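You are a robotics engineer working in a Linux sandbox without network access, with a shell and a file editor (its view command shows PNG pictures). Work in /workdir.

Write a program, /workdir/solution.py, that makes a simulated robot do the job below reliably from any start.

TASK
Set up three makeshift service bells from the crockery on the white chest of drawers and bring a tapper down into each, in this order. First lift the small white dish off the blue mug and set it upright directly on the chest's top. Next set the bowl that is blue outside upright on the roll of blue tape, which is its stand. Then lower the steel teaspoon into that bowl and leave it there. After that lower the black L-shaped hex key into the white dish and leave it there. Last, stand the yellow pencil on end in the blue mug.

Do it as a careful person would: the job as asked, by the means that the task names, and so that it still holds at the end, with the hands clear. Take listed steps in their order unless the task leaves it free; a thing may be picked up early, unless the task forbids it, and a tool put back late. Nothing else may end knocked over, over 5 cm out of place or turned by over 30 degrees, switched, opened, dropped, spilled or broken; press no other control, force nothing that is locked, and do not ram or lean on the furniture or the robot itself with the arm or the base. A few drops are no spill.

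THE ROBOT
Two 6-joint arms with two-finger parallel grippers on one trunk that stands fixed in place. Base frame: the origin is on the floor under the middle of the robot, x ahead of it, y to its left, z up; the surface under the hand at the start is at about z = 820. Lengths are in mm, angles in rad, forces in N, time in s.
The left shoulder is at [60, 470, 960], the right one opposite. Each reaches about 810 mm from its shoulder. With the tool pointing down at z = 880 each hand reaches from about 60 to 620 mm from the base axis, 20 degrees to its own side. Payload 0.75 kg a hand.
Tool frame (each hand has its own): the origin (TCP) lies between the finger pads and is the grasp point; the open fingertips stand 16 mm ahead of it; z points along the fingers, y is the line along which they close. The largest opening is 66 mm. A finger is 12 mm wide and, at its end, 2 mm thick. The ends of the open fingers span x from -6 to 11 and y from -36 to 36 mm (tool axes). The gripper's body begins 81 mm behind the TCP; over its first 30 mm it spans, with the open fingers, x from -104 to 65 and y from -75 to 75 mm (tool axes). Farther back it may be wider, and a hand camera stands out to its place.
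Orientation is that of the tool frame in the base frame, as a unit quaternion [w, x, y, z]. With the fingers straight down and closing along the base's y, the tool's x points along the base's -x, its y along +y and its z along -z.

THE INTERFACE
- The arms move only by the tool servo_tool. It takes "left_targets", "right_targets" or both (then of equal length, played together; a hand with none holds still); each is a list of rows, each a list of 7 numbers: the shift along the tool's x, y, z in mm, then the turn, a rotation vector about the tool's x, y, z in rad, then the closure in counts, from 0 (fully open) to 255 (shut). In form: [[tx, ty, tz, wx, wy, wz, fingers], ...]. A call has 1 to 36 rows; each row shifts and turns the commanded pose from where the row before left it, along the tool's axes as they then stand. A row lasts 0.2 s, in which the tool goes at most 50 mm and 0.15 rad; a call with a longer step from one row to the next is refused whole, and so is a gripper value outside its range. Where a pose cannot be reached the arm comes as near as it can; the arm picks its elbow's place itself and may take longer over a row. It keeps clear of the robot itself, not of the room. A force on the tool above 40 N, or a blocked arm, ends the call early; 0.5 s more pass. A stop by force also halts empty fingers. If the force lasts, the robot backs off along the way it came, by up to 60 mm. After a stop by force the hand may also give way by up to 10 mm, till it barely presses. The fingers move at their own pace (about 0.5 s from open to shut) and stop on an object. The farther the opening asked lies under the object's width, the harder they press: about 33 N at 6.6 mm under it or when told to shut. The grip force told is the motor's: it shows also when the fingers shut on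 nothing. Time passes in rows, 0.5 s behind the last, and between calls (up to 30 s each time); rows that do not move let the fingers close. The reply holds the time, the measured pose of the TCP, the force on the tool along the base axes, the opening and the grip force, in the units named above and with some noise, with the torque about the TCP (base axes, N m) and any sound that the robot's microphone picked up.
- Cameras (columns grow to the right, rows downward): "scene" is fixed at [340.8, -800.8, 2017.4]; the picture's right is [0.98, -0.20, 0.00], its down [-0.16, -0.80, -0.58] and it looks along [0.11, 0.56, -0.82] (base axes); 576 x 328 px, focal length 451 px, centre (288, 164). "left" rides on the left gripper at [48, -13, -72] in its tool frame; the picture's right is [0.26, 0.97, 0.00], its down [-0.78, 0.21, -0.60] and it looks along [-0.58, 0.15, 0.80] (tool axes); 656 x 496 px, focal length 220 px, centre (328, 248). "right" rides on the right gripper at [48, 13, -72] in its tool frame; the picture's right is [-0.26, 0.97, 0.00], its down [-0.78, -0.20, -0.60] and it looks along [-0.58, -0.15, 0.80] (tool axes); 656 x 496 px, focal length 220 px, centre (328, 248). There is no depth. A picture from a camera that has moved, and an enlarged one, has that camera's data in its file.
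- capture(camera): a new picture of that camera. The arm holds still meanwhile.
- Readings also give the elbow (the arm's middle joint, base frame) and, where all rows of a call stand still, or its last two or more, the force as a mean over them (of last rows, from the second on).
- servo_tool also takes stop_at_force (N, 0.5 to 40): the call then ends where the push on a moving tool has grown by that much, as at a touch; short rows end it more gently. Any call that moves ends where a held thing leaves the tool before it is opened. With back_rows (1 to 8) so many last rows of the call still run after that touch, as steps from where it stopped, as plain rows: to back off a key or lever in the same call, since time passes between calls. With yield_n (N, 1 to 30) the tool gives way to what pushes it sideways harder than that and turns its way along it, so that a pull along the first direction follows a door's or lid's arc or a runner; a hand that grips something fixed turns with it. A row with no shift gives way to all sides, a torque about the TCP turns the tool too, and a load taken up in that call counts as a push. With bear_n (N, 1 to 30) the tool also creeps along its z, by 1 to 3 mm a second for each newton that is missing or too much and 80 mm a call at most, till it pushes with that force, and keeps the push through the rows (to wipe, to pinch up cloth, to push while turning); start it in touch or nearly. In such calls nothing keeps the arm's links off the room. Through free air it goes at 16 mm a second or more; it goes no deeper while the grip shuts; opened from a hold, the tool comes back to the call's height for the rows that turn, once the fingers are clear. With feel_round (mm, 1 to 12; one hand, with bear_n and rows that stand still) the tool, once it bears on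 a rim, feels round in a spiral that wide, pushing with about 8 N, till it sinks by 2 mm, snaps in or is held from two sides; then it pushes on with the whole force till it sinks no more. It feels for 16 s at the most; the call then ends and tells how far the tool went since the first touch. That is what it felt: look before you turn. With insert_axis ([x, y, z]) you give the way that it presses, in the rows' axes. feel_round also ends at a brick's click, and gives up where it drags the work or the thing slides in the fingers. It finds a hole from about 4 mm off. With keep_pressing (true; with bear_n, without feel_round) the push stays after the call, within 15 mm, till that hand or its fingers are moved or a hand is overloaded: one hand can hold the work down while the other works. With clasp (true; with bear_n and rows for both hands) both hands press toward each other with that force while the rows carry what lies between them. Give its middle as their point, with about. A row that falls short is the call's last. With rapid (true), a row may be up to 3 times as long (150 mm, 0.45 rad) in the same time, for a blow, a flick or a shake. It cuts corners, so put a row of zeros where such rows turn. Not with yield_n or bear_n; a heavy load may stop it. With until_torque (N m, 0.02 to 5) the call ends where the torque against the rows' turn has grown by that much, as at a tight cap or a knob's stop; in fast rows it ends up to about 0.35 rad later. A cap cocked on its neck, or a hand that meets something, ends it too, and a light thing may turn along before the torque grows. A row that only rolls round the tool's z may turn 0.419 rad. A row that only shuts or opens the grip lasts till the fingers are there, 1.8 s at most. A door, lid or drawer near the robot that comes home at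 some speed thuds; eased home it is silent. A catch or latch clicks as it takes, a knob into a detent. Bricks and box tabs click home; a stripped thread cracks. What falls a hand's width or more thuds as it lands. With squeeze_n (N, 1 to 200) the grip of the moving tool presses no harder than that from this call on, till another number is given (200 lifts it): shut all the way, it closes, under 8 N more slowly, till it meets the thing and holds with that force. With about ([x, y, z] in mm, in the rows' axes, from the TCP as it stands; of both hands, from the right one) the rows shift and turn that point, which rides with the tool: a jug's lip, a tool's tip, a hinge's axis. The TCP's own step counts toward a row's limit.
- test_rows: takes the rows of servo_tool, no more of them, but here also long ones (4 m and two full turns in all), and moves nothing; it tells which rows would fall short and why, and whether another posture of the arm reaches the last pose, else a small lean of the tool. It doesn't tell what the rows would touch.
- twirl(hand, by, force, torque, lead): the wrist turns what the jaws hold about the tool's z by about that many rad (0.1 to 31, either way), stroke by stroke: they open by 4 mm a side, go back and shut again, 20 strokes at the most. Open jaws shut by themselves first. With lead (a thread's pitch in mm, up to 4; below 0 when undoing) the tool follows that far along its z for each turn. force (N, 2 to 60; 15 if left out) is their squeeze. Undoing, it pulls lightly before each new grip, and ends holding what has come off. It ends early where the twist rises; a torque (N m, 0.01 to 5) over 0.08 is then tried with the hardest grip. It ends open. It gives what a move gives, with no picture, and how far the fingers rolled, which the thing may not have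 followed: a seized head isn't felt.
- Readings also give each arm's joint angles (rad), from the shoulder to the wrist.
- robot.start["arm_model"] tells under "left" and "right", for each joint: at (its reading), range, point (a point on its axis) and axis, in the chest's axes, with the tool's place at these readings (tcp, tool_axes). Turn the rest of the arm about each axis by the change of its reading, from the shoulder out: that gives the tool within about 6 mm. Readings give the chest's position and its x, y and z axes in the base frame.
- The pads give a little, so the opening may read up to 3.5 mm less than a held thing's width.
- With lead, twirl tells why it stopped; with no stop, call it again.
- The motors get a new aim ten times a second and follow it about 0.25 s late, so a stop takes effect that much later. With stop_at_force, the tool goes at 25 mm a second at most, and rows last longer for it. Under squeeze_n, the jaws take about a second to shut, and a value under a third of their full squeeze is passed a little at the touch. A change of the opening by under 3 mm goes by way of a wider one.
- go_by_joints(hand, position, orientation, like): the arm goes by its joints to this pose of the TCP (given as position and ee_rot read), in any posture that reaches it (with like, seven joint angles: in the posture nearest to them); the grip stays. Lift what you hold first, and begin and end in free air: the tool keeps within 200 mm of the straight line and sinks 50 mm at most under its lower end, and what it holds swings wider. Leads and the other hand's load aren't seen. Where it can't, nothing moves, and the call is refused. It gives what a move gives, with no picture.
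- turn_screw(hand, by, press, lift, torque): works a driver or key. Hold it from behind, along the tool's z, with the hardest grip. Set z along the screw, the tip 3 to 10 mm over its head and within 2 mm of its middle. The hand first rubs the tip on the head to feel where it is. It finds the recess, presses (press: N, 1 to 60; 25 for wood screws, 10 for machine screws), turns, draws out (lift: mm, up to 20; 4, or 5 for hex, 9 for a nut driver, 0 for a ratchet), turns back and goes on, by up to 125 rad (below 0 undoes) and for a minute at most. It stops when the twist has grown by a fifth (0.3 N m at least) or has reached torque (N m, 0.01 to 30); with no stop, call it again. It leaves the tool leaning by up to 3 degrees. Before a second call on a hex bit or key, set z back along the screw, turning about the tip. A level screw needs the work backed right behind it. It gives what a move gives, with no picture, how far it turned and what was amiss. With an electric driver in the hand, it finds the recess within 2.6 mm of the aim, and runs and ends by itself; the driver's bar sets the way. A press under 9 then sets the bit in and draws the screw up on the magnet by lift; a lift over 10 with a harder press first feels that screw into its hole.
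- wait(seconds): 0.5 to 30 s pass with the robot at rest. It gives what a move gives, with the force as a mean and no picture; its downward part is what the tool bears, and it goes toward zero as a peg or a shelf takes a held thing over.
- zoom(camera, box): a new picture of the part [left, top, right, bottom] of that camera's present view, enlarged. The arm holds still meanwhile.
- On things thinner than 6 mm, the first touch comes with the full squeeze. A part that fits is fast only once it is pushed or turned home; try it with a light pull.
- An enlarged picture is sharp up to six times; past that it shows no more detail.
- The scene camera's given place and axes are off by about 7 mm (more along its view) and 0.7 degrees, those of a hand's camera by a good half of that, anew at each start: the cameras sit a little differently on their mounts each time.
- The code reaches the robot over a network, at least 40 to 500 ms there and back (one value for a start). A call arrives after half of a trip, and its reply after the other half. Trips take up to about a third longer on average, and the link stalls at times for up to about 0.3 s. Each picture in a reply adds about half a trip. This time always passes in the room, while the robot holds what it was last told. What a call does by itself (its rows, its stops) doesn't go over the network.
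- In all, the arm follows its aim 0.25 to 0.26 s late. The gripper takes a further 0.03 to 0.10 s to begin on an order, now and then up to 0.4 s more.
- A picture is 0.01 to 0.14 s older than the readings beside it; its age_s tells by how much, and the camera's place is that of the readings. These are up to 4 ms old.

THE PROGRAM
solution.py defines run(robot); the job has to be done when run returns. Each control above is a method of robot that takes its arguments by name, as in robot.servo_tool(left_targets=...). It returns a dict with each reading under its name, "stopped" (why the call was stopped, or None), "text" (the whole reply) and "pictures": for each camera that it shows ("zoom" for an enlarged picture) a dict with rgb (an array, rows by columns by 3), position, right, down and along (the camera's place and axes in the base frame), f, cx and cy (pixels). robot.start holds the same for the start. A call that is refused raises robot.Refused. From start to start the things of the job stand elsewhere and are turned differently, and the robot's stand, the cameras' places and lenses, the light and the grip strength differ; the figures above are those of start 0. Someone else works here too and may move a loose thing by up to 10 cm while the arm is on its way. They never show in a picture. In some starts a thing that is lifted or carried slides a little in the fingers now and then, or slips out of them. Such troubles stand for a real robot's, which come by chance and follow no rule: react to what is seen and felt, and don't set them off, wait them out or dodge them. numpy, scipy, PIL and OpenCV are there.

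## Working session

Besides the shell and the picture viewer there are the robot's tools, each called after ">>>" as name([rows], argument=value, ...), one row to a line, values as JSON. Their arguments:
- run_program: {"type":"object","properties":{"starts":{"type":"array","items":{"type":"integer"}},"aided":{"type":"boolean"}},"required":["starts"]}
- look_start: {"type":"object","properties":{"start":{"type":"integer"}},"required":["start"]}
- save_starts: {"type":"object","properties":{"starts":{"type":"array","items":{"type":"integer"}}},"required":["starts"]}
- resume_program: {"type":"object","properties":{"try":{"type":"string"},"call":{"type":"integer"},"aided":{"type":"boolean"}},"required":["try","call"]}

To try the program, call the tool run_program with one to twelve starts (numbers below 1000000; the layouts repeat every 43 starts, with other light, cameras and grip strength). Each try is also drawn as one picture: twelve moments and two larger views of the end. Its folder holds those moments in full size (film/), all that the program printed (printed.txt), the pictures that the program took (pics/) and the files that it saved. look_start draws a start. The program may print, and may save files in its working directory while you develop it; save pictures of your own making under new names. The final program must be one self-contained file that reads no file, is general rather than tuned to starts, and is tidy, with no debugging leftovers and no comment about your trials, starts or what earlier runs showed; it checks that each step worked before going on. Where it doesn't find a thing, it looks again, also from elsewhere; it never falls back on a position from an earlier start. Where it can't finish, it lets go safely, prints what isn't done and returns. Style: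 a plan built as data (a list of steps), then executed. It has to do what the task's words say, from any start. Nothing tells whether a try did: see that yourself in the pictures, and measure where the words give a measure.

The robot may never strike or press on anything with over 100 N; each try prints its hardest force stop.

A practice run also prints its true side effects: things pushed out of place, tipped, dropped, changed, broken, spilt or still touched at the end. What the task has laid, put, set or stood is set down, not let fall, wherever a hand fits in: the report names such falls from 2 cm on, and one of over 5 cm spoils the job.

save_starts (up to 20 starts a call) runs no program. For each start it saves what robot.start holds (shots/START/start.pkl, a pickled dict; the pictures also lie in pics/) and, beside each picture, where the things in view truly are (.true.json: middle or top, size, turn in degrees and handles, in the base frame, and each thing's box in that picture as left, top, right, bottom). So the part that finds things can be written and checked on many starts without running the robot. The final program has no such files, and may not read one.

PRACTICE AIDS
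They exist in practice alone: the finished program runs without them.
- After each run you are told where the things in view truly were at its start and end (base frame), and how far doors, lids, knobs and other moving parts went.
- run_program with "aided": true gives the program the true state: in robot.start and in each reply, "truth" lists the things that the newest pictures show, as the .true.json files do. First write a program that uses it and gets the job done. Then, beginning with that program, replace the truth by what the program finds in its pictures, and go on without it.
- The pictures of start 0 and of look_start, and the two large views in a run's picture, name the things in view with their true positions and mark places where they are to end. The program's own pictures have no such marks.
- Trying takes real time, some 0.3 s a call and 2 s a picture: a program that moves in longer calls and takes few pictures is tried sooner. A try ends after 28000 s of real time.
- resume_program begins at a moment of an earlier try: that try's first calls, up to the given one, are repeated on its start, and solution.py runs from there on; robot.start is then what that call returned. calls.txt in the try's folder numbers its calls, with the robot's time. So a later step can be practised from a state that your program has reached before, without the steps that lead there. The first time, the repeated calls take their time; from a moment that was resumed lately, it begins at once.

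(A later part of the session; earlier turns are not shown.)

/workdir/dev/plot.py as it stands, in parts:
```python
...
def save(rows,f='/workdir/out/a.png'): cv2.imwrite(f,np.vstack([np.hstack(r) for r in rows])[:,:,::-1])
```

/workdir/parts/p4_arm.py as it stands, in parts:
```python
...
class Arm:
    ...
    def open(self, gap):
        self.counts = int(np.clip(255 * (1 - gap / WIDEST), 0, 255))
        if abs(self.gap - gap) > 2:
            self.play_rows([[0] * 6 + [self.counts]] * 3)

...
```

```bash
cd /workdir && cat parts/p4_arm.py
```

```text
# ---------------------------------------------------------------- the arms

LINKS = (305.9, 300.0, 200.0)           # shoulder to elbow, to wrist, to TCP
FINGERTIP = np.array([4.3, 0.0, 16.0])  # middle of the fingertips in the tool frame
WIDEST = 66.0
JOINT_RANGES = np.array([(-3, -1.2, 0.25, -3, 0.1, -3), (3, 1.39, 3, 3, 2.16, 3)])
STILL = np.array([0.03, 0.07, 0.07, 0.05, 0.05, 0.05]) * DEG    # a joint that near its goal is left alone
PLAY = spread(*np.array([0.4, 0.6, 0.6, 2.5, 1.2, 3.0]) * DEG, 4, 4, 3)     # of the joints, and the map's offset


class Setback(Exception):
    """Something went otherwise than planned; the step begins anew with a look at the chest."""


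def finger_span(z):
    """A finger's section at the height z in the tool frame: from x, to x, and from y, to y beyond half the gap."""
    back = 15.0 - z
    return -0.5 - 0.34 * back, 9.3 + 0.2 * back, 0.09 * back, 2 + 0.42 * back


def finger_balls(gap):
    balls = []
    for z in (13.5, 8, 0, -11, -25, -42, -62):
        x0, x1, y0, y1 = finger_span(z)
        radius = max(2.0, (y1 - y0) / 2)
        balls += [(x, way * (gap + y0 + y1) / 2, z, radius)
                  for x in np.linspace(x0 + radius, x1 - radius, 3) for way in (1, -1)]
    return np.array(balls)


def body_balls(side):
    rail = [(0, y, -102, 24) for y in np.linspace(-54, 54, 5)]
    spine = [(x, 0, -105, 27) for x in np.linspace(-80, 40, 6)]
    wrist = [(0, 0, z, 44) for z in (-135, -165, -200)]
    return np.array(rail + spine + wrist + [(54, -13 * side, -86, 24)], float)


def place_balls(pose, balls):
    centres = place(pose, balls[:, :3])
    return np.concatenate([centres, np.broadcast_to(balls[:, 3:], centres.shape[:-1] + (1,))], -1)


class Fingers:
    """The edges of the open fingers that the hand's own camera sees, in the tool frame."""

    def outline(self, eye):
        rows = []
        for way in (1, -1):
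            a, b, c, d = np.array([(9.3, 33, 15.5), (-0.45, 32.55, 14.5), (-21.9, 38.2, -48.1),
                                   (18.6, 50.9, -28.7)]) * [1, way, 1]
            rows += [line_edge(eye, p, q, (p + q) / 2 - inside, LIGHT, 1, count)
                     for p, q, inside, count in ((a, b, d, 6), (b, c, d, 16), (a, d, c, 16))]
        return np.vstack(rows)

    def probes(self, eye):
        return []


class Arm:
    """One arm. Its poses are true ones on the map; `play` is what lies between them and the readings."""

    def __init__(self, robot, hand):
        self.robot, self.hand = robot, hand
        self.side = 1 if hand == "left" else -1
        self.shoulder = np.array([60.0, 470.0 * self.side, 960.0])
        self.body = body_balls(self.side)
        # The arm parks further back where the scene camera looks over it from behind.
        swing = 0.7 * ramp(-robot.start["pictures"]["scene"]["position"][0], 20, 200)
        self.home = shift(self.shoulder) @ turn("z", -(1.51 + swing) * self.side) @ shift(251, 0, 80)
        self.home = self.home @ turn("z", 0.21 * self.side) @ turn("y", np.pi - 0.1)
        self.play, self.doubt = np.zeros(9), PLAY.copy()
        self.counts = 0
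        self.load = None        # the shape in the fingers and its pose in the tool frame
        w, x, y, z = robot.start[f"{hand}_ee_rot"]
        read = shift(robot.start[f"{hand}_position"])
        read[:3, :3] = Rotation.from_quat([x, y, z, w]).as_matrix()
        self.zeros = self.solve(read) - self.joint_readings(robot.start)
        self.take_reading(robot.start)
        self.aim = self.looked_from = self.angles
        self.bias = np.zeros(6)  # lead of the aim over each joint in the middle of its dead band
        self.mount = inverse(self.chain(self.angles)[-1]) @ camera_pose(robot.start["pictures"][hand])
        self.calibrated = False

    # The linkage

    def chain(self, angles):
        """The frames of the six joints and of the tool."""
        frames = [shift(self.shoulder)]
        for axis, length, angle in zip("zyyzyz", (0, 0, *LINKS[:2], 0, 0), np.moveaxis(angles, -1, 0)):
            frames.append(frames[-1] @ shift(0, 0, length) @ turn(axis, angle))
        return frames[1:] + [frames[-1] @ shift(0, 0, LINKS[2])]

    def wrist(self, pose):
        return pose[..., :3, 3] - LINKS[2] * pose[..., :3, 2] - self.shoulder

    def solve(self, pose):
        """The joint angles for a pose (or several), with the elbow up."""
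        x, y, z = np.moveaxis(self.wrist(pose), -1, 0)
        upper, fore = LINKS[:2]
        elbow = np.arccos(np.clip((x * x + y * y + z * z - upper ** 2 - fore ** 2) / (2 * upper * fore), -1, 1))
        heading = np.arctan2(y, x)
        reach = np.arctan2(np.hypot(x, y), z) - np.arctan2(fore * np.sin(elbow), upper + fore * np.cos(elbow))
        rest = turn("y", -reach - elbow) @ turn("z", -heading) @ pose
        return np.stack([heading, reach, elbow, np.arctan2(rest[..., 1, 2], rest[..., 0, 2]), lean(rest),
                         np.arctan2(rest[..., 2, 1], -rest[..., 2, 0])], -1)

    def leverage(self, pose):
        """What a load costs the shoulder: the level distances of the wrist and of the TCP from it, added up."""
        return np.linalg.norm(self.wrist(pose)[..., :2], axis=-1) + apart(pose, shift(self.shoulder))

    def strain(self, pose, leverage=np.inf, slack=0):
        """How hard a pose is for the arm: 0 at ease, and without bounds near a limit or a straight wrist."""
        _, reach, elbow, twist, bend, roll = np.moveaxis(self.solve(pose), -1, 0)
        parts = np.array([ramp(np.linalg.norm(self.wrist(pose), axis=-1) - slack, 530, 592),
                          ramp(self.leverage(pose) - leverage - 2 * slack, -110, 25),
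                          ramp(reach, 1.25, 1.39), ramp(elbow, 2.4, 2.8), ramp(abs(twist), 1.2, 2.5),
                          ramp(-bend, -0.6, -0.22), ramp(bend, 1.95, 2.15), ramp(abs(roll), 2.6, 2.95)])
        return np.where(parts.max(0) < 1, (parts ** 3 + 2 * parts ** 16).sum(0), np.inf)

    def raised(self, pose, height):
        """The pose lifted, and drawn toward the shoulder where the arm would be too short for it."""
        wrist = self.wrist(pose)
        longest = np.maximum(np.linalg.norm(wrist, axis=-1), 566)
        level = np.sqrt(np.maximum(longest ** 2 - (wrist[..., 2] + height) ** 2, 1))
        excess = np.maximum(1 - level / np.hypot(wrist[..., 0], wrist[..., 1]), 0)
        return shift(-excess * wrist[..., 0], -excess * wrist[..., 1], height) @ pose

    def links(self, pose):
        """Balls along the forearm and the upper arm."""
        frames = self.chain(self.solve(pose))
        return np.concatenate([place_balls(frames[k], np.array([(0, 0, z, 42.0) for z in range(100, 301, 50)]))
                               for k in (1, 2)], -2)

    # Readings

    def joint_readings(self, reply):
        """The readings of the six joints that move, with the same sense of turn for both arms."""
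        return np.delete(reply[f"{self.hand}_joint angles"], 2) * [-self.side, 1, 1, -self.side, 1, -self.side]

    def take_reading(self, reply):
        self.angles, self.gap = self.zeros + self.joint_readings(reply), reply[f"{self.hand}_finger_gap"]
        self.push = reply[f"{self.hand}_ft_force"][2]

    @property
    def pose(self):
        return shift(self.play[6:]) @ self.chain(self.angles + self.play[:6])[-1]

    @property
    def held(self):
        return self.pose @ self.load[1]

    def angles_for(self, pose):
        return self.solve(shift(-self.play[6:]) @ pose) - self.play[:6]

    def sensitivity(self):
        """How the tool's pose changes with the play."""
        *joints, tool = self.chain(self.angles + self.play[:6])
        axes = [frame[:3, "xyz".index(axis)] for frame, axis in zip(joints, "zyyzyz")]
        columns = [np.r_[np.cross(axis, tool[:3, 3] - frame[:3, 3]), axis] for frame, axis in zip(joints, axes)]
        return np.column_stack(columns + [np.eye(6, 3)])

    # Moves

    def play_rows(self, rows):
        """Tells whether the rows ran to their end."""
        for start in range(0, len(rows), 36):
            reply = self.robot.servo_tool(**{f"{self.hand}_targets": rows[start:start + 36]})
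            self.take_reading(reply)
            short = "out of reach" in reply["text"]
            if reply["stopped"]:
                note("STOP", reply["stopped"][:90], np.linalg.norm(self.wrist(self.pose)))
                self.aim, self.bias = self.angles, np.zeros(6)
            elif short:
                note("SHORT", reply["text"].split("out of reach")[1][:150])
                self.aim = self.angles + self.bias
            if self.load and (self.gap < 0.6 or "left the tool" in (reply["stopped"] or "")):
                name, self.load = self.load[0].name, None
                raise Setback(f"the {name} has slipped from the fingers")
            if reply["stopped"] or short:
                return False
        return True

    def stretch(self, angles):
        """How far out the wrist is, from 0 near the shoulder to 1."""
        return ramp(np.hypot(*self.wrist(self.chain(angles)[-1])[:2]), 330, 540)

    def sticking(self, angles):
        """Half the dead band that friction gives each joint; the shoulder's grows with the reach."""
        return np.array([0.1, 0.55 + 0.55 * self.stretch(angles), 0.28, 0.08, 0.08, 0.08]) * DEG

    def run_to(self, goal, pace, way=None):
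        """Takes the joints straight to these angles, at most `pace` mm a row. Tells whether nothing stopped them.

        Each joint's aim keeps to that edge of its dead band where it moves toward the goal, unless `way` gives
        its place in the band (from -1 to 1). Of shoulder and elbow, one that stays is drawn the same way as the other.
        """
        start, goal = self.angles, np.clip(goal, *JOINT_RANGES)
        if way is None:
            way = np.sign(goal - start) * (abs(goal - start) > STILL)
            way[1:3] = way[1] or 0.6 * way[2], way[2] or (2.5 if way[1] < 0 else 0.6) * way[1]
        first, last = (angles + self.bias + way * self.sticking(angles) for angles in (start, goal))
        aims = [self.aim]
        for aim, most in ((first, 40), (last, pace)):
            line = self.chain(np.linspace(aims[-1], aim, 9))[-1]
            steps = np.array([difference(b, a) for a, b in zip(line, line[1:])]) * [1, 1, 1, 280, 280, 280]
            longest = np.linalg.norm(steps.reshape(-1, 3), axis=1).max()
            aims += list(np.linspace(aims[-1], aim, int(8 * longest / most) + 2)[1:])
        line = self.chain(np.array(aims))[-1]
        rows = [[*difference(inverse(a) @ b, np.eye(4)).tolist(), self.counts] for a, b in zip(line, line[1:])]
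        self.aim = last
        if not self.play_rows(rows + [[0] * 6 + [self.counts]]):
            return False
        lead, moved, half = self.aim - self.angles, self.angles - start, self.sticking(self.angles)
        self.bias = np.where(moved * np.sign(way) > 4 * STILL, lead - np.sign(way) * half,
                             np.clip(self.bias, lead - half, lead + half))
        return True

    def legs(self, pose):
        """The joint angles by which a move to the pose goes.

        Where the arm is nearly straight, the friction of a shoulder and an elbow that turn opposite ways reads
        as an overload. There they take turns, and the one that lifts the hand goes first.
        """
        start, goal = self.angles, self.angles_for(pose)
        change = goal - start
        bent = 1.05 if self.load and self.load[0] is BOWL else 0.8
        if change[1] * change[2] > 0 or abs(change[1]) < STILL[1]:
            return [goal]
        further = np.linalg.norm(self.wrist(pose)) - np.linalg.norm(self.wrist(self.pose))
        if abs(further) < 1:
            goal = self.angles_for(shift(-further * unit(self.wrist(pose))) @ pose)
            goal[2] = start[2]
        if abs(further) < 1 or min(start[2], goal[2]) > bent:
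            return [goal]
        border = start + change * np.clip((bent - start[2]) / change[2], 0, 1)
        first, last = (start, border) if change[2] > 0 else (border, goal)
        stairs = np.linspace(first, last, 2 + (int(abs(last - first)[1] / 0.09) if self.load else 0))
        points = [start, first]
        for a, b in zip(stairs, stairs[1:]):
            middle = self.chain((a + b) / 2)
            wrist = self.chain(np.r_[(a[0] + b[0]) / 2, np.minimum(a, b)[1:]])[3]
            points += [self.solve(shift(wrist[:3, 3] - middle[3][:3, 3]) @ middle[-1]), b]
        points.append(goal)
        return [q for before, q in zip(points, points[1:]) if not np.allclose(before, q)]

    def move(self, pose, pace):
        """Goes to the pose by the joints. Friction alone can stop the arm, so a stopped move is taken up again."""
        for share in (1, 0.6, 0.4):
            legs, before = self.legs(pose), None
            for goal in legs:
                if before is not None:
                    goal = np.where(abs(goal - before) < 1e-6, self.angles, goal)
                if not self.run_to(goal, pace * share):
                    break
                before = goal
            else:
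                return
        raise Setback(f"the {self.hand} arm is held up")

    def travel(self, poses):
        for pose in poses:
            self.move(pose, 20.0 if self.load else 35.0)

    def slide(self, pose):
        """Takes the hand along the top to the pose, in short steps that each aim at the pose's height."""
        for _ in range(int(apart(pose, self.pose) / 6) + 1):
            left = (pose - self.pose)[:3, 3] * [1, 1, 0]
            if np.linalg.norm(left) > 5:
                self.run_to(self.angles_for(shift(-left * max(1 - 10 / np.linalg.norm(left), 0)) @ pose), 12.0)

    def miss(self, pose):
        change = difference(pose, self.pose)
        return np.linalg.norm(change[:3]) + 40 * np.linalg.norm(change[3:])

    def settle(self, pose, within, tries):
        for _ in range(tries):
            if self.miss(pose) > within:
                self.move(pose, 12.0)

    def over(self, pose):
        return self.pose[2, 3] - pose[2, 3]

    def descend(self, pose, height):
        """Comes down to this height over the pose in ever shorter steps. Tells whether the way was free."""
        lefts = [self.over(pose) - height]
        while lefts[-1] > 1.2:
            if len(lefts) > 3 and lefts[-4] - lefts[-1] < min(lefts[-1], 10) / 2 or len(lefts) > 15:
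                return lefts[-1] < 4
            self.move(self.raised(pose, height + max(lefts[-1] - 25, 0.3 * lefts[-1] - 1.5, 0)), 12.0)
            lefts.append(self.over(pose) - height)
        note("descend", np.array(lefts), difference(self.pose, self.raised(pose, height)) * [1, 1, 1, 57, 57, 57])
        return True

    def touch_down(self, pose, below):
        """Creeps down toward the pose and at most so far below it, till something bears the hand."""
        heights, pushes, biases = [self.over(pose)], [self.push], [self.bias]
        while heights[-1] > 1 - below:
            goal = self.angles_for(self.raised(pose, heights[-1] - 2.5))
            goal[1:3] = np.maximum(goal, self.angles)[1:3]
            stopped = not self.run_to(goal, 12.0)
            heights.append(self.over(pose))
            pushes.append(self.push)
            biases.append(self.bias)
            stalled = len(heights) > 3 and heights[-4] - heights[-1] < 2.5
            pushed = self.push > max(0, *pushes[:2]) + 6 + 2 * max(heights[-2] - heights[-1], 0)
            if stopped or stalled or pushed:
                note("touch", np.array(heights))
                self.bias = biases[max(len(biases) - 4, 0)]
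                return self.ease_off()
        note("no touch", np.array(heights))

    def ease_off(self):
        """Stops pressing but stays in touch. Near the shoulder, friction alone would keep up a hard push."""
        touch, pose = self.angles, self.pose
        self.run_to(touch, 12.0, np.array([0, 1, 1, 0, 0, 0]) * (0.1 + 0.8 * self.stretch(touch)))
        if self.over(pose) > 1.5:
            note("rose", self.over(pose))
            self.run_to(touch, 12.0)

    def open(self, gap):
        self.counts = int(np.clip(255 * (1 - gap / WIDEST), 0, 255))
        if abs(self.gap - gap) > 2:
            self.play_rows([[0] * 6 + [self.counts]] * 3)

    def shut(self):
        self.counts = 255
        rows = [[0] * 6 + [255]] * 7
        if not (self.play_rows(rows) or self.play_rows(rows)):
            raise Setback(f"the {self.hand} hand doesn't shut")

    # The hand's camera

    def view(self, top):
        """A view with the fingers blanked. The first with open fingers tells how the camera sits on the hand."""
        picture = self.robot.capture(camera=self.hand)["pictures"][self.hand]
        view = View(picture, self.pose @ self.mount, top)
        if not self.calibrated and self.gap > WIDEST - 2:
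            seen = fit(view, Fingers(), self.pose, spread(4, 4, 4, 0.005, 0.005, 0.005), 24)
            if seen.support > 0.6:
                self.mount, self.calibrated = inverse(seen.pose) @ view.pose, True
                view.pose = self.pose @ self.mount
        for way in (1, -1):
            corners = [(x, way * (self.gap / 2 + y), z) for z in np.linspace(16, -75, 20)
                       for x in finger_span(z)[:2] for y in finger_span(z)[2:]]
            knuckle = [(26, way * (self.gap / 2 + y), z) for y in (8, 30) for z in (-45, -60)]
            view.cover(place(self.pose, corners + knuckle), 4)
        return view

    def locate(self, view, landmarks):
        """Corrects the play, and with it the view's pose, by where the landmarks' edges lie in the view."""
        self.doubt += PLAY * min(0.5, 0.01 + 0.25 * np.sum((self.angles - self.looked_from) ** 2))
        self.looked_from = self.angles
        jacobian, pivot = self.sensitivity(), shift(self.pose[:3, 3])
        doubt = jacobian @ self.doubt @ jacobian.T
        reach = int(np.clip(700 * np.sqrt(np.trace(doubt[3:, 3:])), 9, 36))
        seen = best_fit(view, Edges(landmarks, pivot), pivot, doubt, reach)
        if seen.support > 0.45:
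            gain = self.doubt @ jacobian.T @ np.linalg.inv(doubt)
            self.play -= gain @ difference(seen.pose, pivot)
            self.doubt -= gain @ (doubt - seen.doubt) @ gain.T
            view.pose = self.pose @ self.mount
        note("locate", "%.2f" % seen.support, self.play[:6] / DEG, self.play[6:])
```

```bash
cd /workdir && cat parts/p5_map.py parts/p6_plan.py
```

```text
# ---------------------------------------------------------------- the map

class Table:
    """The chest's top and the pose of each thing on it."""

    def __init__(self, top, things=(), failed=()):
        self.top, self.things = top, dict(things)
        self.failed = list(failed)  # tool poses of grasps and strokes that came to nothing

    def changed(self, shape, pose):
        return Table(self.top, {**self.things, shape: pose}, self.failed)

    def failures(self, poses):
        """How often each tool pose, or one much like it, has come to nothing."""
        return sum((apart(poses, failed) < 30) & (abs(poses - failed)[:, :3, :3].max((1, 2)) < 0.35)
                   for failed in self.failed)

    def margin(self, points):
        """How far points lie inside the edge of the top."""
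        return (HALF_TOP - abs(place(inverse(self.top), points)[..., :2])).min(-1)

    def clearance(self, balls, without=(), floor=True):
        """The least gap, up to 40 mm, that each set of balls leaves to the things, the top and the walls."""
        centres, radii = balls[..., :3], balls[..., 3]
        gaps = np.minimum((self.top[:2, 3] + HALF_TOP + 10 - centres[..., :2]).min(-1) - radii, 40.0)
        if floor:
            gaps = np.minimum(gaps, centres[..., 2] - TOP - radii)
        for shape, pose in self.things.items():
            if shape not in without:
                local = place(inverse(pose), centres)
                near = (np.hypot(local[..., 0], local[..., 1]) - radii < shape.radius + 40) & \
                       (local[..., 2] - radii < shape.height + 40)
                gaps[near] = np.minimum(gaps[near], shape.distance(local[near]) - radii[near] - shape.berth)
        return gaps.min(-1)

    def depth(self, shape, pose, other):
        """How deep the shape's core at this pose would lie in another thing; below 0, how far off it."""
        if other not in self.things:
            return -np.inf
        return -other.distance(place(inverse(self.things[other]) @ pose, shape.balls[:, :3])).min()

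    def hemmed(self, shape):
        """Whether the shape lies on the top and can't be lifted without grazing another thing."""
        balls = place_balls(shift(0, 0, [20, 45, 70]) @ self.things[shape], shape.balls)
        return self.rests_on(shape, CHEST) and self.clearance(balls, (shape,)).min() < 2

    def rests_on(self, shape, support):
        """Whether the shape lies on or in the support; crockery has to be upright for that."""
        pose = self.things.get(shape)
        if pose is None or isinstance(shape, Round) and lean(pose) > 5 * DEG:
            return False
        if support is CHEST:
            return pose[2, 3] < TOP + 8
        at = self.things.get(support)
        if at is None or pose[2, 3] < at[2, 3] + 0.4 * support.height:
            return False
        if shape is KEY:    # the middles of both legs have to be inside
            return apart(pose @ shift([0, 45], [0, 19], 0), at).max() < DISH.radius + 2
        return apart(pose, at) < (12 if shape is BOWL else 60)

    def bare(self, view, shape, under=None):
        """Where the view shows no round thing but the shape and the one under it; for a slim shape, on the top."""
        mask = view.open.copy()
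        for other, pose in self.things.items():
            if other not in (shape, under) and isinstance(other, Round):
                view.cover(place(pose, other.hull), 3, mask)
        if isinstance(shape, Slim):
            mask *= view.within(place(self.top, level_grid((0, 0), HALF_TOP - 3, 6)))
        return mask

    def mask(self, view, shape, pose):
        """Where the view is open and no other thing stands before the shape."""
        if not isinstance(shape, Round) and pose[2, 3] < TOP + 10:
            return self.bare(view, shape)
        mask, eye = view.open.copy(), shift(view.eye)
        for other, at in self.things.items():
            if other is not shape and isinstance(other, Round):
                hull, stacked = place(at, other.hull), apart(at, pose) < other.radius
                if at[2, 3] > pose[2, 3] if stacked else apart(at, eye) < apart(pose, eye):
                    view.cover(hull, 3, mask)
                elif stacked and isinstance(shape, Slim):
                    wall = hull[(hull - at[:3, 3]) @ ((view.eye - at[:3, 3]) * [1, 1, 0]) > 0]
                    mouth = place(at, around(other.section[-1, 0] - 2 * other.half, other.height, 24))
                    mask *= np.maximum(1 - view.within(wall), view.within(mouth))
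        return mask

    def landmarks(self, view):
        return np.vstack([view.edges(shape, pose, self.mask(view, shape, pose))[0]
                          for shape, pose in {CHEST: self.top, **self.things}.items()
                          if shape is CHEST or doubt_about(pose) is LYING])


# ---------------------------------------------------------------- planning

def lying(shape, pose):
    """The frame in which the shape's grasps are given; a slim thing's is rolled till its z points most nearly up."""
    if isinstance(shape, Round):
        return pose
    axis = shift(0, 0, shape.spine[0, 2])
    return pose @ axis @ turn("x", np.arctan2(-pose[2, 1], pose[2, 2])) @ inverse(axis)


def grasps(shape):
    """Tool poses that grip the shape, and what speaks against each."""
    if isinstance(shape, Round):
        rows = [(heading, side, *grip) for heading, side, grip in product(range(0, 360, 15), (1, -1), shape.grips)]
        heading, side, radius, height, flare, tilt = np.array(rows).T
        skew = 0.3 * side * (shape.height - height) * np.tan(tilt * DEG) / shape.radius
        wall = turn("z", heading * DEG) @ shift(radius, 0, height) @ turn("z", skew) @ turn("y", flare * DEG)
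        poses = wall @ turn("z", side * np.pi / 2) @ turn("y", np.pi + tilt * DEG)
        return poses @ shift(-FINGERTIP), (tilt / 45) ** 2 + (tilt / 42) ** 8
    along, side, tilt = np.array(list(product(shape.holds, (0, np.pi), shape.tilts))).T
    poses = shift(along, 0, 5 * abs(np.sin(tilt * DEG))) @ turn("z", side) @ turn("y", np.pi + tilt * DEG)
    return poses @ shift(-FINGERTIP), (tilt / 45) ** 2


def crowding(gap):
    return np.where(gap > 3, ((30 - np.minimum(gap, 30)) / 20) ** 3, np.inf)


def hand_gap(table, arm, poses, opening, gripped=()):
    """The least gap that the arm leaves at each pose; the fingers may touch the top and what is gripped."""
    body = np.concatenate([place_balls(poses, arm.body), arm.links(poses)], -2)
    fingers = place_balls(poses, finger_balls(opening))
    return np.minimum(table.clearance(body, gripped[:1]) - 3, table.clearance(fingers, gripped, floor=not gripped) + 6)


def shaft_gap(table, arm, poses, opening, shape, heights=(0, 30, 70)):
    """The least gap that the arm leaves on its way straight down to each pose, where it grips the shape."""
    return np.min([hand_gap(table, arm, arm.raised(poses, height), opening, (shape,)) for height in heights], 0)


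def slides(table, arm, shape, poses):
    """For each grasp, the pose to which the hand draws the shape along the top till it can lift it, and the cost."""
    excess = np.maximum(arm.leverage(poses) - shape.leverage, 0)
    if not excess.any():
        return poses, excess
    inward = -unit(arm.wrist(poses) * [1, 1, 0])
    ways = np.array([inward @ turn("z", angle)[:3, :3] / np.cos(angle) for angle in (0, 0.7, -0.7)])
    ways *= excess[:, None] / 2
    ends = shift(ways) @ poses
    room = table.clearance(place_balls(shift(ways) @ table.things[shape], shape.balls), (shape,), floor=False)
    costs = crowding(np.minimum(room, hand_gap(table, arm, ends, shape.opening, (shape,))))
    costs = np.where(excess > 0, costs + np.linalg.norm(ways, axis=-1) / 40, 0)
    return ends[costs.argmin(0), np.arange(len(poses))], costs.min(0)


def pick_costs(table, arm, shape, poses):
    costs = arm.strain(poses)
    able = np.isfinite(costs)
    ends, sliding = slides(table, arm, shape, poses[able])
    costs[able] += crowding(shaft_gap(table, arm, poses[able], shape.opening, shape)) + sliding
    costs[able] += arm.strain(arm.raised(ends, 60), shape.leverage + 20) / 4
    return costs


def best_release(table, arm, shape, holds, hold_costs, goal, slack=0):
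    """The cheapest pair of a hold (the shape's pose in the tool frame) and one of the goal's poses."""
    poses = goal.poses[:, None] @ inverse(holds)
    costs = hold_costs + goal.costs[:, None] + arm.strain(poses, shape.leverage, slack)
    costs += arm.strain(arm.raised(poses, goal.approach)) / 4 + ramp(np.pi - lean(poses), 45 * DEG, 95 * DEG)
    costs[poses[..., 2, 3] < goal.lowest] = np.inf
    order, best = np.argsort(costs, axis=None), (np.inf, None, None)
    for batch in np.split(order, np.arange(100, len(order), 100)):
        batch = batch[costs.flat[batch] < best[0]]
        if not len(batch):
            break
        gaps = shaft_gap(table, arm, poses.reshape(-1, 4, 4)[batch], shape.opening, shape)
        totals = costs.flat[batch] + crowding(gaps)
        if totals.min() < best[0]:
            best = (totals.min(), *np.unravel_index(batch[totals.argmin()], costs.shape))
    return best


@dataclass
class Goal:
    poses: np.ndarray       # where the thing may be let go
    costs: np.ndarray
    approach: float = 30.0  # these three are as in a Step, but `lowest` is a height in the base frame
    beyond: float = 14.0
    lowest: float = TOP


@dataclass
class Move:
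    cost: float
    arm: Arm = None
    grasp: np.ndarray = None    # the tool's pose
    end: np.ndarray = None      # the thing's pose
    spot: np.ndarray = None     # the place on the top, if it is set down there


HEADINGS = turn("z", np.arange(24) * 15 * DEG)


def on_top(table, shape, spot):
    """The poses in which the shape lies free on the top at the spot."""
    poses = (shift(spot) @ HEADINGS[:, None] @ shape.faces).reshape(-1, 4, 4)
    balls = place_balls(poses, shape.balls)
    room = table.clearance(balls, (shape,), floor=False)
    margin = table.margin(balls[..., :3]).min(1)
    return Goal(poses, crowding(room - 4) + crowding(margin + 5) / 2)


def pitched(rows):
    """Poses of a thing in the frame of its support, good at any heading, from rows of (pitch in degrees, x, y, z)."""
    pitch, x, y, z = np.array(list(rows), float).T
    return shift(x, y, z) @ turn("y", pitch * DEG)


def into(table, step):
    """The poses in which a step's thing rests on or in its support."""
    seats = (pitched(step.seats) @ step.thing.faces[:, None]).reshape(-1, 4, 4)
    poses = (shift(table.things[step.support][:3, 3]) @ HEADINGS[:, None] @ seats).reshape(-1, 4, 4)
    return Goal(poses, np.resize(list(step.seats.values()), len(poses)), step.approach, step.beyond,
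                table.things[step.support][2, 3] + step.lowest)


def picks(table, arm, shape):
    """The grasps that the arm can make, as tool poses, and their costs."""
    poses, costs = grasps(shape)
    poses = lying(shape, table.things[shape]) @ poses
    costs = costs + pick_costs(table, arm, shape, poses) + 0.8 * table.failures(poses)
    return poses[np.isfinite(costs)], costs[np.isfinite(costs)]


def direct_move(table, arms, shape, goal, options=None):
    """The cheapest move that takes the shape to the goal with one grasp."""
    best = Move(np.inf)
    for arm in arms:
        poses, costs = options[arm] if options else picks(table, arm, shape)
        if len(poses) and costs.min() < best.cost:
            holds = inverse(poses) @ table.things[shape]
            cost, end, grasp = best_release(table, arm, shape, holds, costs, goal)
            if cost < best.cost:
                best = Move(cost, arm, poses[grasp], goal.poses[end])
    return best


def free_spots(table, shape, arms, needs):
    """Places on the top with room for the shape, roomy ones first and those in reach of the arms, as each is needed."""
    radius = shape.radius if isinstance(shape, Round) else 20
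    spots = level_grid(table.top[:3, 3], HALF_TOP, 10) + TOP * UP
    spots = spots[table.margin(spots) > radius + 3]
    columns = spots[:, None] + np.array([3, 20, 45, 65])[:, None] * UP
    room = np.min([other.distance(place(inverse(pose), columns)).min(1) - radius
                   for other, pose in table.things.items() if other is not shape], 0)
    costs = crowding(room - 4) + ramp(-room, -70, -30) / 2 + ramp(-table.margin(spots), -shape.radius - 25, -radius)
    for arm, need in zip(arms, needs):
        costs += 4 * need * np.maximum((apart(shift(spots), shift(arm.shoulder)) - 540) / 260, 0) ** 2
    while np.isfinite(costs.min()):
        spot = spots[costs.argmin()]
        costs[abs(spots - spot).max(1) < 35] = np.inf
        yield spot


def moves_to_top(table, arms, shape, sharing):
    """Moves that set the shape on the top. With `sharing` at 1, both arms should reach it there alike."""
    options = {arm: picks(table, arm, shape) for arm in arms}
    least = [options[arm][1].min(initial=np.inf) for arm in arms]
    if np.isfinite(min(least)):
        needs = [1 if cost == min(least) else sharing for cost in least]
        for spot in islice(free_spots(table, shape, arms, needs), 30):
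            move = direct_move(table, arms, shape, on_top(table, shape, spot), options)
            if move.arm:
                move.spot = spot
                yield move


RELAY = 1.5     # the cost of setting a thing down in between


def next_move(table, arms, step):
    """The move that does the step, or the first of two where the thing has to change hands or be gripped anew."""
    goal = into(table, step)
    best = direct_move(table, arms, step.thing, goal)
    if best.cost > RELAY:
        for count, first in enumerate(moves_to_top(table, arms, step.thing, 1)):
            if first.cost + RELAY < best.cost:
                first.cost += RELAY + direct_move(table.changed(step.thing, first.end), arms, step.thing, goal).cost
                best = min(best, first, key=lambda move: move.cost)
            if best.cost < RELAY + count / 2:
                break
    return best


def with_later_steps(table, arms, move, step, later):
    """The cost of a move and of the later steps as they would follow it."""
    table, cost = table.changed(step.thing, move.end), move.cost
    for step in later:
        if step.thing in table.things and step.support in table.things:
            cost += min(next_move(table, arms, step).cost, 30)
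            table = table.changed(step.thing, into(table, step).poses[0])
    return cost


def choose_move(table, arms, step, later):
    if step.support is not CHEST:
        return next_move(table, arms, step)
    moves = islice(moves_to_top(table, arms, step.thing, 0.25), 10)
    return min(moves, key=lambda move: with_later_steps(table, arms, move, step, later), default=Move(np.inf))


def best_sweep(table, arms, shape):
    """A stroke of the shut fingers that pushes a hemmed-in slim thing into the open: the arm and its two poses."""
    frame, best = lying(shape, table.things[shape]), (np.inf, None, None, None)
    along, tilt, roll, spin = np.array(list(product((-0.75, -0.4, 0, 0.35), (-25, 0, 25), (0, 20, 35), range(4)))).T
    for arm, side in product(arms, (1, -1)):
        stroke = shift(60 * side * frame[:3, 1])
        firsts = frame @ shift(along * shape.radius, -(13 + roll / 6) * side, 0) @ turn("x", -side * roll * DEG)
        firsts = firsts @ turn("y", np.pi + tilt * DEG) @ turn("z", spin * np.pi / 2) @ shift(-FINGERTIP)
        way = np.array([firsts @ shift(0, 0, -back) for back in (0, 30, 60, 100)] + [stroke @ firsts])
        balls = place_balls(stroke @ table.things[shape], shape.balls)
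        room = min(table.clearance(balls, (shape,), floor=False), table.margin(balls[:, :3]).min() - 20)
        costs = arm.strain(way).max(0) + crowding(hand_gap(table, arm, way, 0, (shape,)).min(0)) + crowding(room)
        costs += along ** 2 + (roll / 25) ** 2 + table.failures(firsts)
        if costs.min() < best[0]:
            best = costs.min(), arm, way[0, costs.argmin()], way[-1, costs.argmin()]
    return best[1:]


def path_gap(table, arm, poses):
    """The least gap that the arm and its load leave on the way through the poses."""
    angles = arm.solve(np.array(poses))
    way = arm.chain(np.vstack([np.linspace(a, b, int(abs(b - a).max() / 0.04) + 2)
                               for a, b in zip(angles, angles[1:])]))[-1]
    if arm.load is None:
        return hand_gap(table, arm, way, arm.gap).min()
    shape, hold = arm.load
    return min(hand_gap(table, arm, way, arm.gap, (shape,)).min(),
               table.clearance(place_balls(way @ hold, shape.balls), (shape,)).min())


def aside(table, arm, eye, point):
    """A pose near the arm's own in which arm and load leave open the line of sight from the eye to the point."""
    shape, hold = arm.load
    poses = shift(np.vstack([around(radius, 25, 12) for radius in (90, 160)])) @ arm.pose
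    balls = np.concatenate([place_balls(poses, arm.body), arm.links(poses), place_balls(poses @ hold, shape.balls)], -2)
    gaps = (to_polyline(balls[..., :3], np.array([eye, point])) - balls[..., 3]).min(-1)
    costs = arm.strain(poses, shape.leverage) + 3 * abs(arm.solve(poses) - arm.angles).max(-1)
    costs += crowding(np.array([path_gap(table, arm, [pose, pose]) for pose in poses])) - np.minimum(gaps, 70) / 10
    return poses[costs.argmin()] if np.isfinite(costs.min()) else arm.pose


def route(table, arm, end):
    """Poses that lead to the end over the things, and no higher than that takes."""
    start = arm.pose
    ends_gap = min(path_gap(table, arm, [pose, pose]) for pose in (start, end))
    routes = []
    for height in np.arange(min(start[2, 3], end[2, 3]), TOP + 400, 20):
        poses = [arm.raised(pose, height - pose[2, 3]) for pose in (start, end) if height > pose[2, 3]] + [end]
        routes.append((min(path_gap(table, arm, [start] + poses), 28, ends_gap - 3), -height, poses))
        if routes[-1][0] == min(28, ends_gap - 3):
            break
    return max(routes, key=lambda entry: entry[:2])[2]
```

```bash
cd /workdir && cat parts/p8_survey.py; ls runs/037_start147 runs/037_start147/pics | head -40
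```

```text
# ---------------------------------------------------------------- surveying

RESTS = {   # what else than the top a thing may rest on, and in which poses (see `pitched`)
    DISH: (MUG, [(0, 0, 0, 94), (-10, 12, 0, 94.5), (-20, 20, 0, 96)]),
    BOWL: (TAPE, [(0, 0, 0, 17), (8, -5, 0, 20), (15, -9, 0, 22), (22, -13, 0, 25)]),
    SPOON: (BOWL, [(34, -30, 0, 42), (28, -22, 0, 42), (40, -34, 0, 48)]),
    KEY: (DISH, [(15, -17, -15, 16), (165, -17, 15, 21)]),
    PENCIL: (MUG, [(56, -21, 0, 76), (72, -17, 0, 88), (90, -4, 0, 93), (236, -15, 0, 80), (252, -10, 0, 90),
                   (270, 4, 0, 93)]),
}
ROUND_THINGS, SLIM_THINGS = (MUG, DISH, BOWL, TAPE, BOTTLE), (PENCIL, KEY, SPOON)
LYING = spread(7, 7, 0.5, 0.003, 0.003, 0.06)       # doubt about a thing that rests level
LEANING = spread(7, 7, 4, 0.1, 0.1, 0.1)            # and about one that may not
SURE, LIKELY = 0.7, 0.45                            # qualities of a sighting


class SceneCamera:
    """The fixed camera. Its pose is set right by the chest's top, which is level and of known size."""

    def __init__(self, robot):
        self.robot, self.top = robot, None

    def view(self):
        """A view of the whole top, pieced together from enlarged pictures."""
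        wide = self.robot.capture(camera="scene")["pictures"]["scene"]
        first = self.top is None
        if first:
            self.find_top(wide)
        tiles = [self.robot.zoom(camera="scene", box=box)["pictures"]["zoom"]
                 for box in self.boxes(View(wide, self.pose, self.top))]
        view = View(joined(wide, tiles), self.pose, self.top)
        if first:
            self.level(view)
        return view

    def find_top(self, picture):
        """Searches for the top all over the room, and then along its own length, which its edges tell least."""
        self.pose, self.top = camera_pose(picture), shift(550, 100, TOP)
        view, doubt = View(picture, self.pose, self.top), self.doubt()
        seen = search(view, CHEST, [shift(0, 0, TOP)], level_grid((550, 100), (200, 450), 5), doubt, count=40)
        if seen.quality < LIKELY / 2:
            self.top = None
            raise Setback("the chest does not show")
        offsets = np.outer(np.arange(-500, 501, 3), seen.pose[:3, 1])
        self.top = best_of([seen, search(view, CHEST, [seen.pose], offsets, doubt, count=10)]).pose

    def doubt(self):
        """What the camera's error makes of the top's pose."""
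        about = lever(self.top[:3, 3] - self.pose[:3, 3])
        return about @ spread(6, 6, 8, 0.008, 0.008, 0.008) @ about.T + spread(20, 20, 0.1, 1e-4, 1e-4, 1e-4)

    def level(self, view):
        seen = best_fit(view, CHEST, self.top, self.doubt(), 12).pose
        pose = shift(view.eye) @ inverse(shift(-seen[:3, 3]) @ seen) @ shift(-view.eye) @ view.pose
        top = pose @ inverse(view.pose) @ seen
        way = UP + 0.5 * pose[2, 2] * pose[:3, 2]
        lift = shift(way * (TOP - top[2, 3]) / way[2])
        self.top, self.pose = lift @ top, lift @ pose
        view.pose = self.pose

    def boxes(self, view):
        """Parts of the view that show the top and what stands on it at 1.25 mm a pixel."""
        spots = place(self.top, level_grid((-10, 0), HALF_TOP + (15, 0), 30))
        pixels = view.project(np.vstack([spots, spots[spots[:, 0] > self.top[0, 3] - 120] + 110 * UP]))
        whole = np.array(view.open.shape[::-1])
        u, v = pixels[sample(view.open, pixels) > 0].T
        width, height = size = whole * 1.25 * view.f / np.linalg.norm(self.top[:3, 3] - view.eye)
        boxes = []
        for top in np.linspace(v.min(), v.max() - height, int(np.ptp(v) / height + 0.95)):
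            row = u[(v >= top) & (v <= top + height)]
            count = int(np.ptp(row) / width + 0.9)
            lefts = np.linspace(row.min(), row.max() - width, count)
            for left in lefts if count > 1 else [(row.min() + row.max() - width) / 2]:
                corner = np.clip((left, top), 0, whole - size)
                boxes.append([int(number) for number in (*corner, *corner + size)])
        return boxes


def doubt_about(pose):
    return LYING if min(lean(pose), np.pi - lean(pose)) < 3 * DEG else LEANING


def sightings_near(view, table, shape, pose, within, reach, count):
    """Sightings of the shape within some millimetres of the pose."""
    mask = table.mask(view, shape, pose)
    turns = [0] if isinstance(shape, Round) else np.arange(-9, 10, 3) * DEG
    poses = likely_poses(view, shape, pose @ turn("z", turns), level_grid((0, 0), (within, within), 2), mask, count)
    return [fit(view, shape, near, doubt_about(pose), reach, mask) for near in [pose] + poses]


def seen_near(view, table, shape, pose, within=6):
    return best_of(sightings_near(view, table, shape, pose, within, 4, 1))


def seen_close(view, table, shape, pose):
    """The best sighting near the pose in a close view, where shadows make colours tell less than outlines."""
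    sightings = [seen for reach in (4, 14) for seen in sightings_near(view, table, shape, pose, 12, reach, 2)]
    return best_of(replace(seen, colour=2.5 * seen.colour) for seen in sightings)


def seen_on_top(view, table, shape):
    """The best sighting of the shape anywhere that the mapped things leave open."""
    mask = table.bare(view, shape)
    offsets = level_grid(table.top[:3, 3], HALF_TOP, 3 if isinstance(shape, Round) else 2.5)
    seen = search(view, shape, shift(0, 0, TOP) @ shape.lies, offsets, LYING, mask)
    if shape in (DISH, BOWL) and seen.quality < SURE:
        tilts = shift(0, 0, TOP) @ HEADINGS[::2, None] @ pitched([(12, 0, 0, 7), (24, 0, 0, 14)])
        askew = search(view, shape, tilts.reshape(-1, 4, 4), level_grid(table.top[:3, 3], HALF_TOP, 6), LEANING, mask)
        seen = askew if askew.quality > max(seen.quality + 0.2, SURE) else seen
    if isinstance(shape, Slim) and seen.quality and table.depth(shape, seen.pose, DISH) > 0:
        seen.support /= 2
    seen.support *= min(1.0, seen.share / shape.least_share)
    return seen


def seen_stacked(view, table, shape):
    """The best sighting of the shape on or in the thing that it may rest on, or of the mug under the dish."""
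    if shape is MUG:
        dish = search(view, DISH, [shift(0, 0, TOP + 94)], level_grid(table.top[:3, 3], HALF_TOP, 3), LYING)
        if dish.quality > LIKELY:
            mug = seen_near(view, table.changed(DISH, dish.pose), MUG, shift(0, 0, -94) @ dish.pose, 8)
            mug.share += dish.share * dish.quality
            return mug
    if shape not in RESTS or RESTS[shape][0] not in table.things:
        return Sighting(None)
    support, rests = RESTS[shape]
    bases = shift(table.things[support][:3, 3]) @ turn("z", np.arange(72) * 5 * DEG)[:, None] @ pitched(rests)
    level = Sighting(None)
    if isinstance(shape, Round):
        level, bases = seen_near(view, table, shape, bases[0, 0], 28 if shape is DISH else 8), bases[::3]
        if level.quality > SURE:
            return level
    mask = table.mask(view, shape, bases[0, 0])
    poses = likely_poses(view, shape, bases.reshape(-1, 4, 4), level_grid((0, 0), (9, 9), 3), mask, 4)
    askew = best_of(fit(view, shape, near, LEANING, 6, mask) for near in poses)
    return askew if askew.quality > level.quality + 0.18 else level


def seen_over_rim(view, table, shape):
    """The best sighting of a slim thing that lies on the dish's rim, with one end down or across it."""
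    dish, length, sightings = table.things[DISH], np.ptp(shape.spine[:, 0]), []
    mask = table.bare(view, shape, DISH) * table.mask(view, shape, shift(DISH.height * UP) @ dish)
    offsets = level_grid(dish[:3, 3], np.full(2, DISH.radius + length / 2), 3)
    for rise, roll in product((-36, -23, 0, 23, 36), shape.rolls):
        pose = turn("y", -np.arcsin(rise / length)) @ turn("x", roll * DEG)
        pose = shift(0, 0, TOP + (3 + abs(rise) / 2 if rise else DISH.height)) @ pose
        if place(pose, shape.spine[:, :3])[:, 2].min() > TOP - 5:
            sightings.append(search(view, shape, Slim.lies[::2] @ pose, offsets, LEANING, mask, 2))
    return best_of(seen for seen in sightings if seen.quality and table.depth(shape, seen.pose, DISH) > -10)


def seen_anywhere(view, table, shape, before):
    """Searches the likelier kinds of place first; another has to look clearly better to win."""
    for other in (KEY, PENCIL):     # their shadows would pass for steel
        if shape is SPOON and other in table.things:
            view.cover(place(table.things[other], other.hull), 4, view.colour("steel"))
    height = 0 if before.pose is None else before.pose[2, 3] - TOP
    searches = [(seen_stacked, LIKELY), (seen_on_top, LIKELY)]
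    if isinstance(shape, Slim) and height < 10:
        searches.reverse()
    if isinstance(shape, Slim) and height < 35 and table.rests_on(DISH, CHEST):
        searches.append((seen_over_rim, SURE))
    best = best_of([searches[0][0](view, table, shape), before])
    for seen_there, least in searches[1:]:
        if best.quality < SURE:
            other = seen_there(view, table, shape)
            best = other if other.quality > max(best.quality + 0.15, least) else best
    return best


def seen_again(view, table, shape):
    """The shape in a close view: near its place on the map, unless it shows better somewhere around."""
    pose = table.things[shape]
    seen = seen_close(view, table, shape, pose)
    if seen.quality < 0.85:
        other = seen_anywhere(view, table, shape, Sighting(None))
        if other.quality > LIKELY and apart(other.pose, pose) < 140:
            other = seen_close(view, table, shape, other.pose)
            return other if other.quality > seen.quality + 0.05 else seen
    return seen


def with_handle(view, table):
    """The mug's pose, turned so that its handle lies where blue shows, or else where it would be hidden."""
    pose = table.things[MUG]
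    mask = table.mask(view, MUG, pose) * (1 - view.within(place(pose, MUG.hull)))
    handles = place(pose @ HEADINGS, along_polyline(MUG.handle[1:-1], 6))
    pixels = view.project(handles)
    seen = sample(mask, pixels)
    scores = ((sample(view.colour("blue"), pixels) * seen).sum(1) + 1.5) / (seen.sum(1) + 3)
    scores += (np.roll(scores, 1) + np.roll(scores, -1)) / 2 + np.linalg.norm(handles[:, 0] - view.eye, axis=1) / 2000
    return pose @ HEADINGS[scores.argmax()]


def update_map(view, table, shapes):
    """Moves the shapes on the map to where the view shows them, and returns those that it doesn't show."""
    seen = {shape: seen_near(view, table, shape, table.things[shape]) if shape in table.things else Sighting(None)
            for shape in shapes}
    unsure = {shape: table.things.pop(shape, None) for shape in shapes
              if seen[shape].quality < (LIKELY if shape is BOTTLE else SURE)}
    for shape in shapes:
        if shape in unsure:
            seen[shape] = seen_anywhere(view, table, shape, seen[shape])
        pose = seen[shape].pose if seen[shape].quality >= LIKELY else unsure[shape]
        if pose is not None:
            table.things[shape] = pose
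    for shape in [shape for shape in shapes if shape in table.things]:
        if shape in (DISH, BOWL) and table.depth(shape, table.things[shape], RESTS[shape][0]) > 0:
            stacked = seen_stacked(view, table, shape)
            table.things[shape] = stacked.pose if stacked.quality > LIKELY else table.things[shape]
        elif shape is MUG:
            table.things[MUG] = with_handle(view, table)
    note("map", seen, unsure)
    return [shape for shape in shapes if seen[shape].quality < LIKELY]
runs/037_start147:
calls.txt
film
film.png
pics
printed.txt
solution.py

runs/037_start147/pics:
000_left.json
000_left.png
000_right.json
000_right.png
000_scene.json
000_scene.png
006_scene.json
006_scene.png
007_zoom.json
007_zoom.png
008_zoom.json
008_zoom.png
011_right.json
011_right.png
013_right.json
013_right.png
016_right.json
016_right.png
025_right.json
025_right.png
032_scene.json
032_scene.png
033_zoom.json
033_zoom.png
034_zoom.json
034_zoom.png
041_right.json
041_right.png
043_right.json
043_right.png
050_scene.json
```

```bash
cd /workdir && python - <<'E'
from PIL import Image
a=[Image.open(f'runs/037_start147/pics/{n}_right.png') for n in ('013','016','025')]
w,h=a[0].size
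m=Image.new('RGB',(w*3,h))
for i,x in enumerate(a): m.paste(x,(i*w,0))
m.save('out/s147.png')
E
grep -h "let fall\|dropped" -r runs/*/printed.txt 2>/dev/null | head; grep -l "slipped" runs/03*/printed.txt | head -40; grep -h "slipped" runs/0[23]*/printed.txt | sort | uniq -c
```

```text
runs/030_start52/printed.txt
runs/030_start56/printed.txt
runs/030_start67/printed.txt
runs/031_start70/printed.txt
runs/031_start71/printed.txt
runs/033_start24/printed.txt
runs/034_start95/printed.txt
runs/035_start104/printed.txt
runs/036_start131/printed.txt
runs/036_start137/printed.txt
runs/037_start143/printed.txt
runs/037_start147/printed.txt
      1 Setback: the bowl has slipped from the fingers.
      3 Setback: the dish has slipped from the fingers.
     11 Setback: the hex key has slipped from the fingers.
      7 Setback: the spoon has slipped from the fingers.
```

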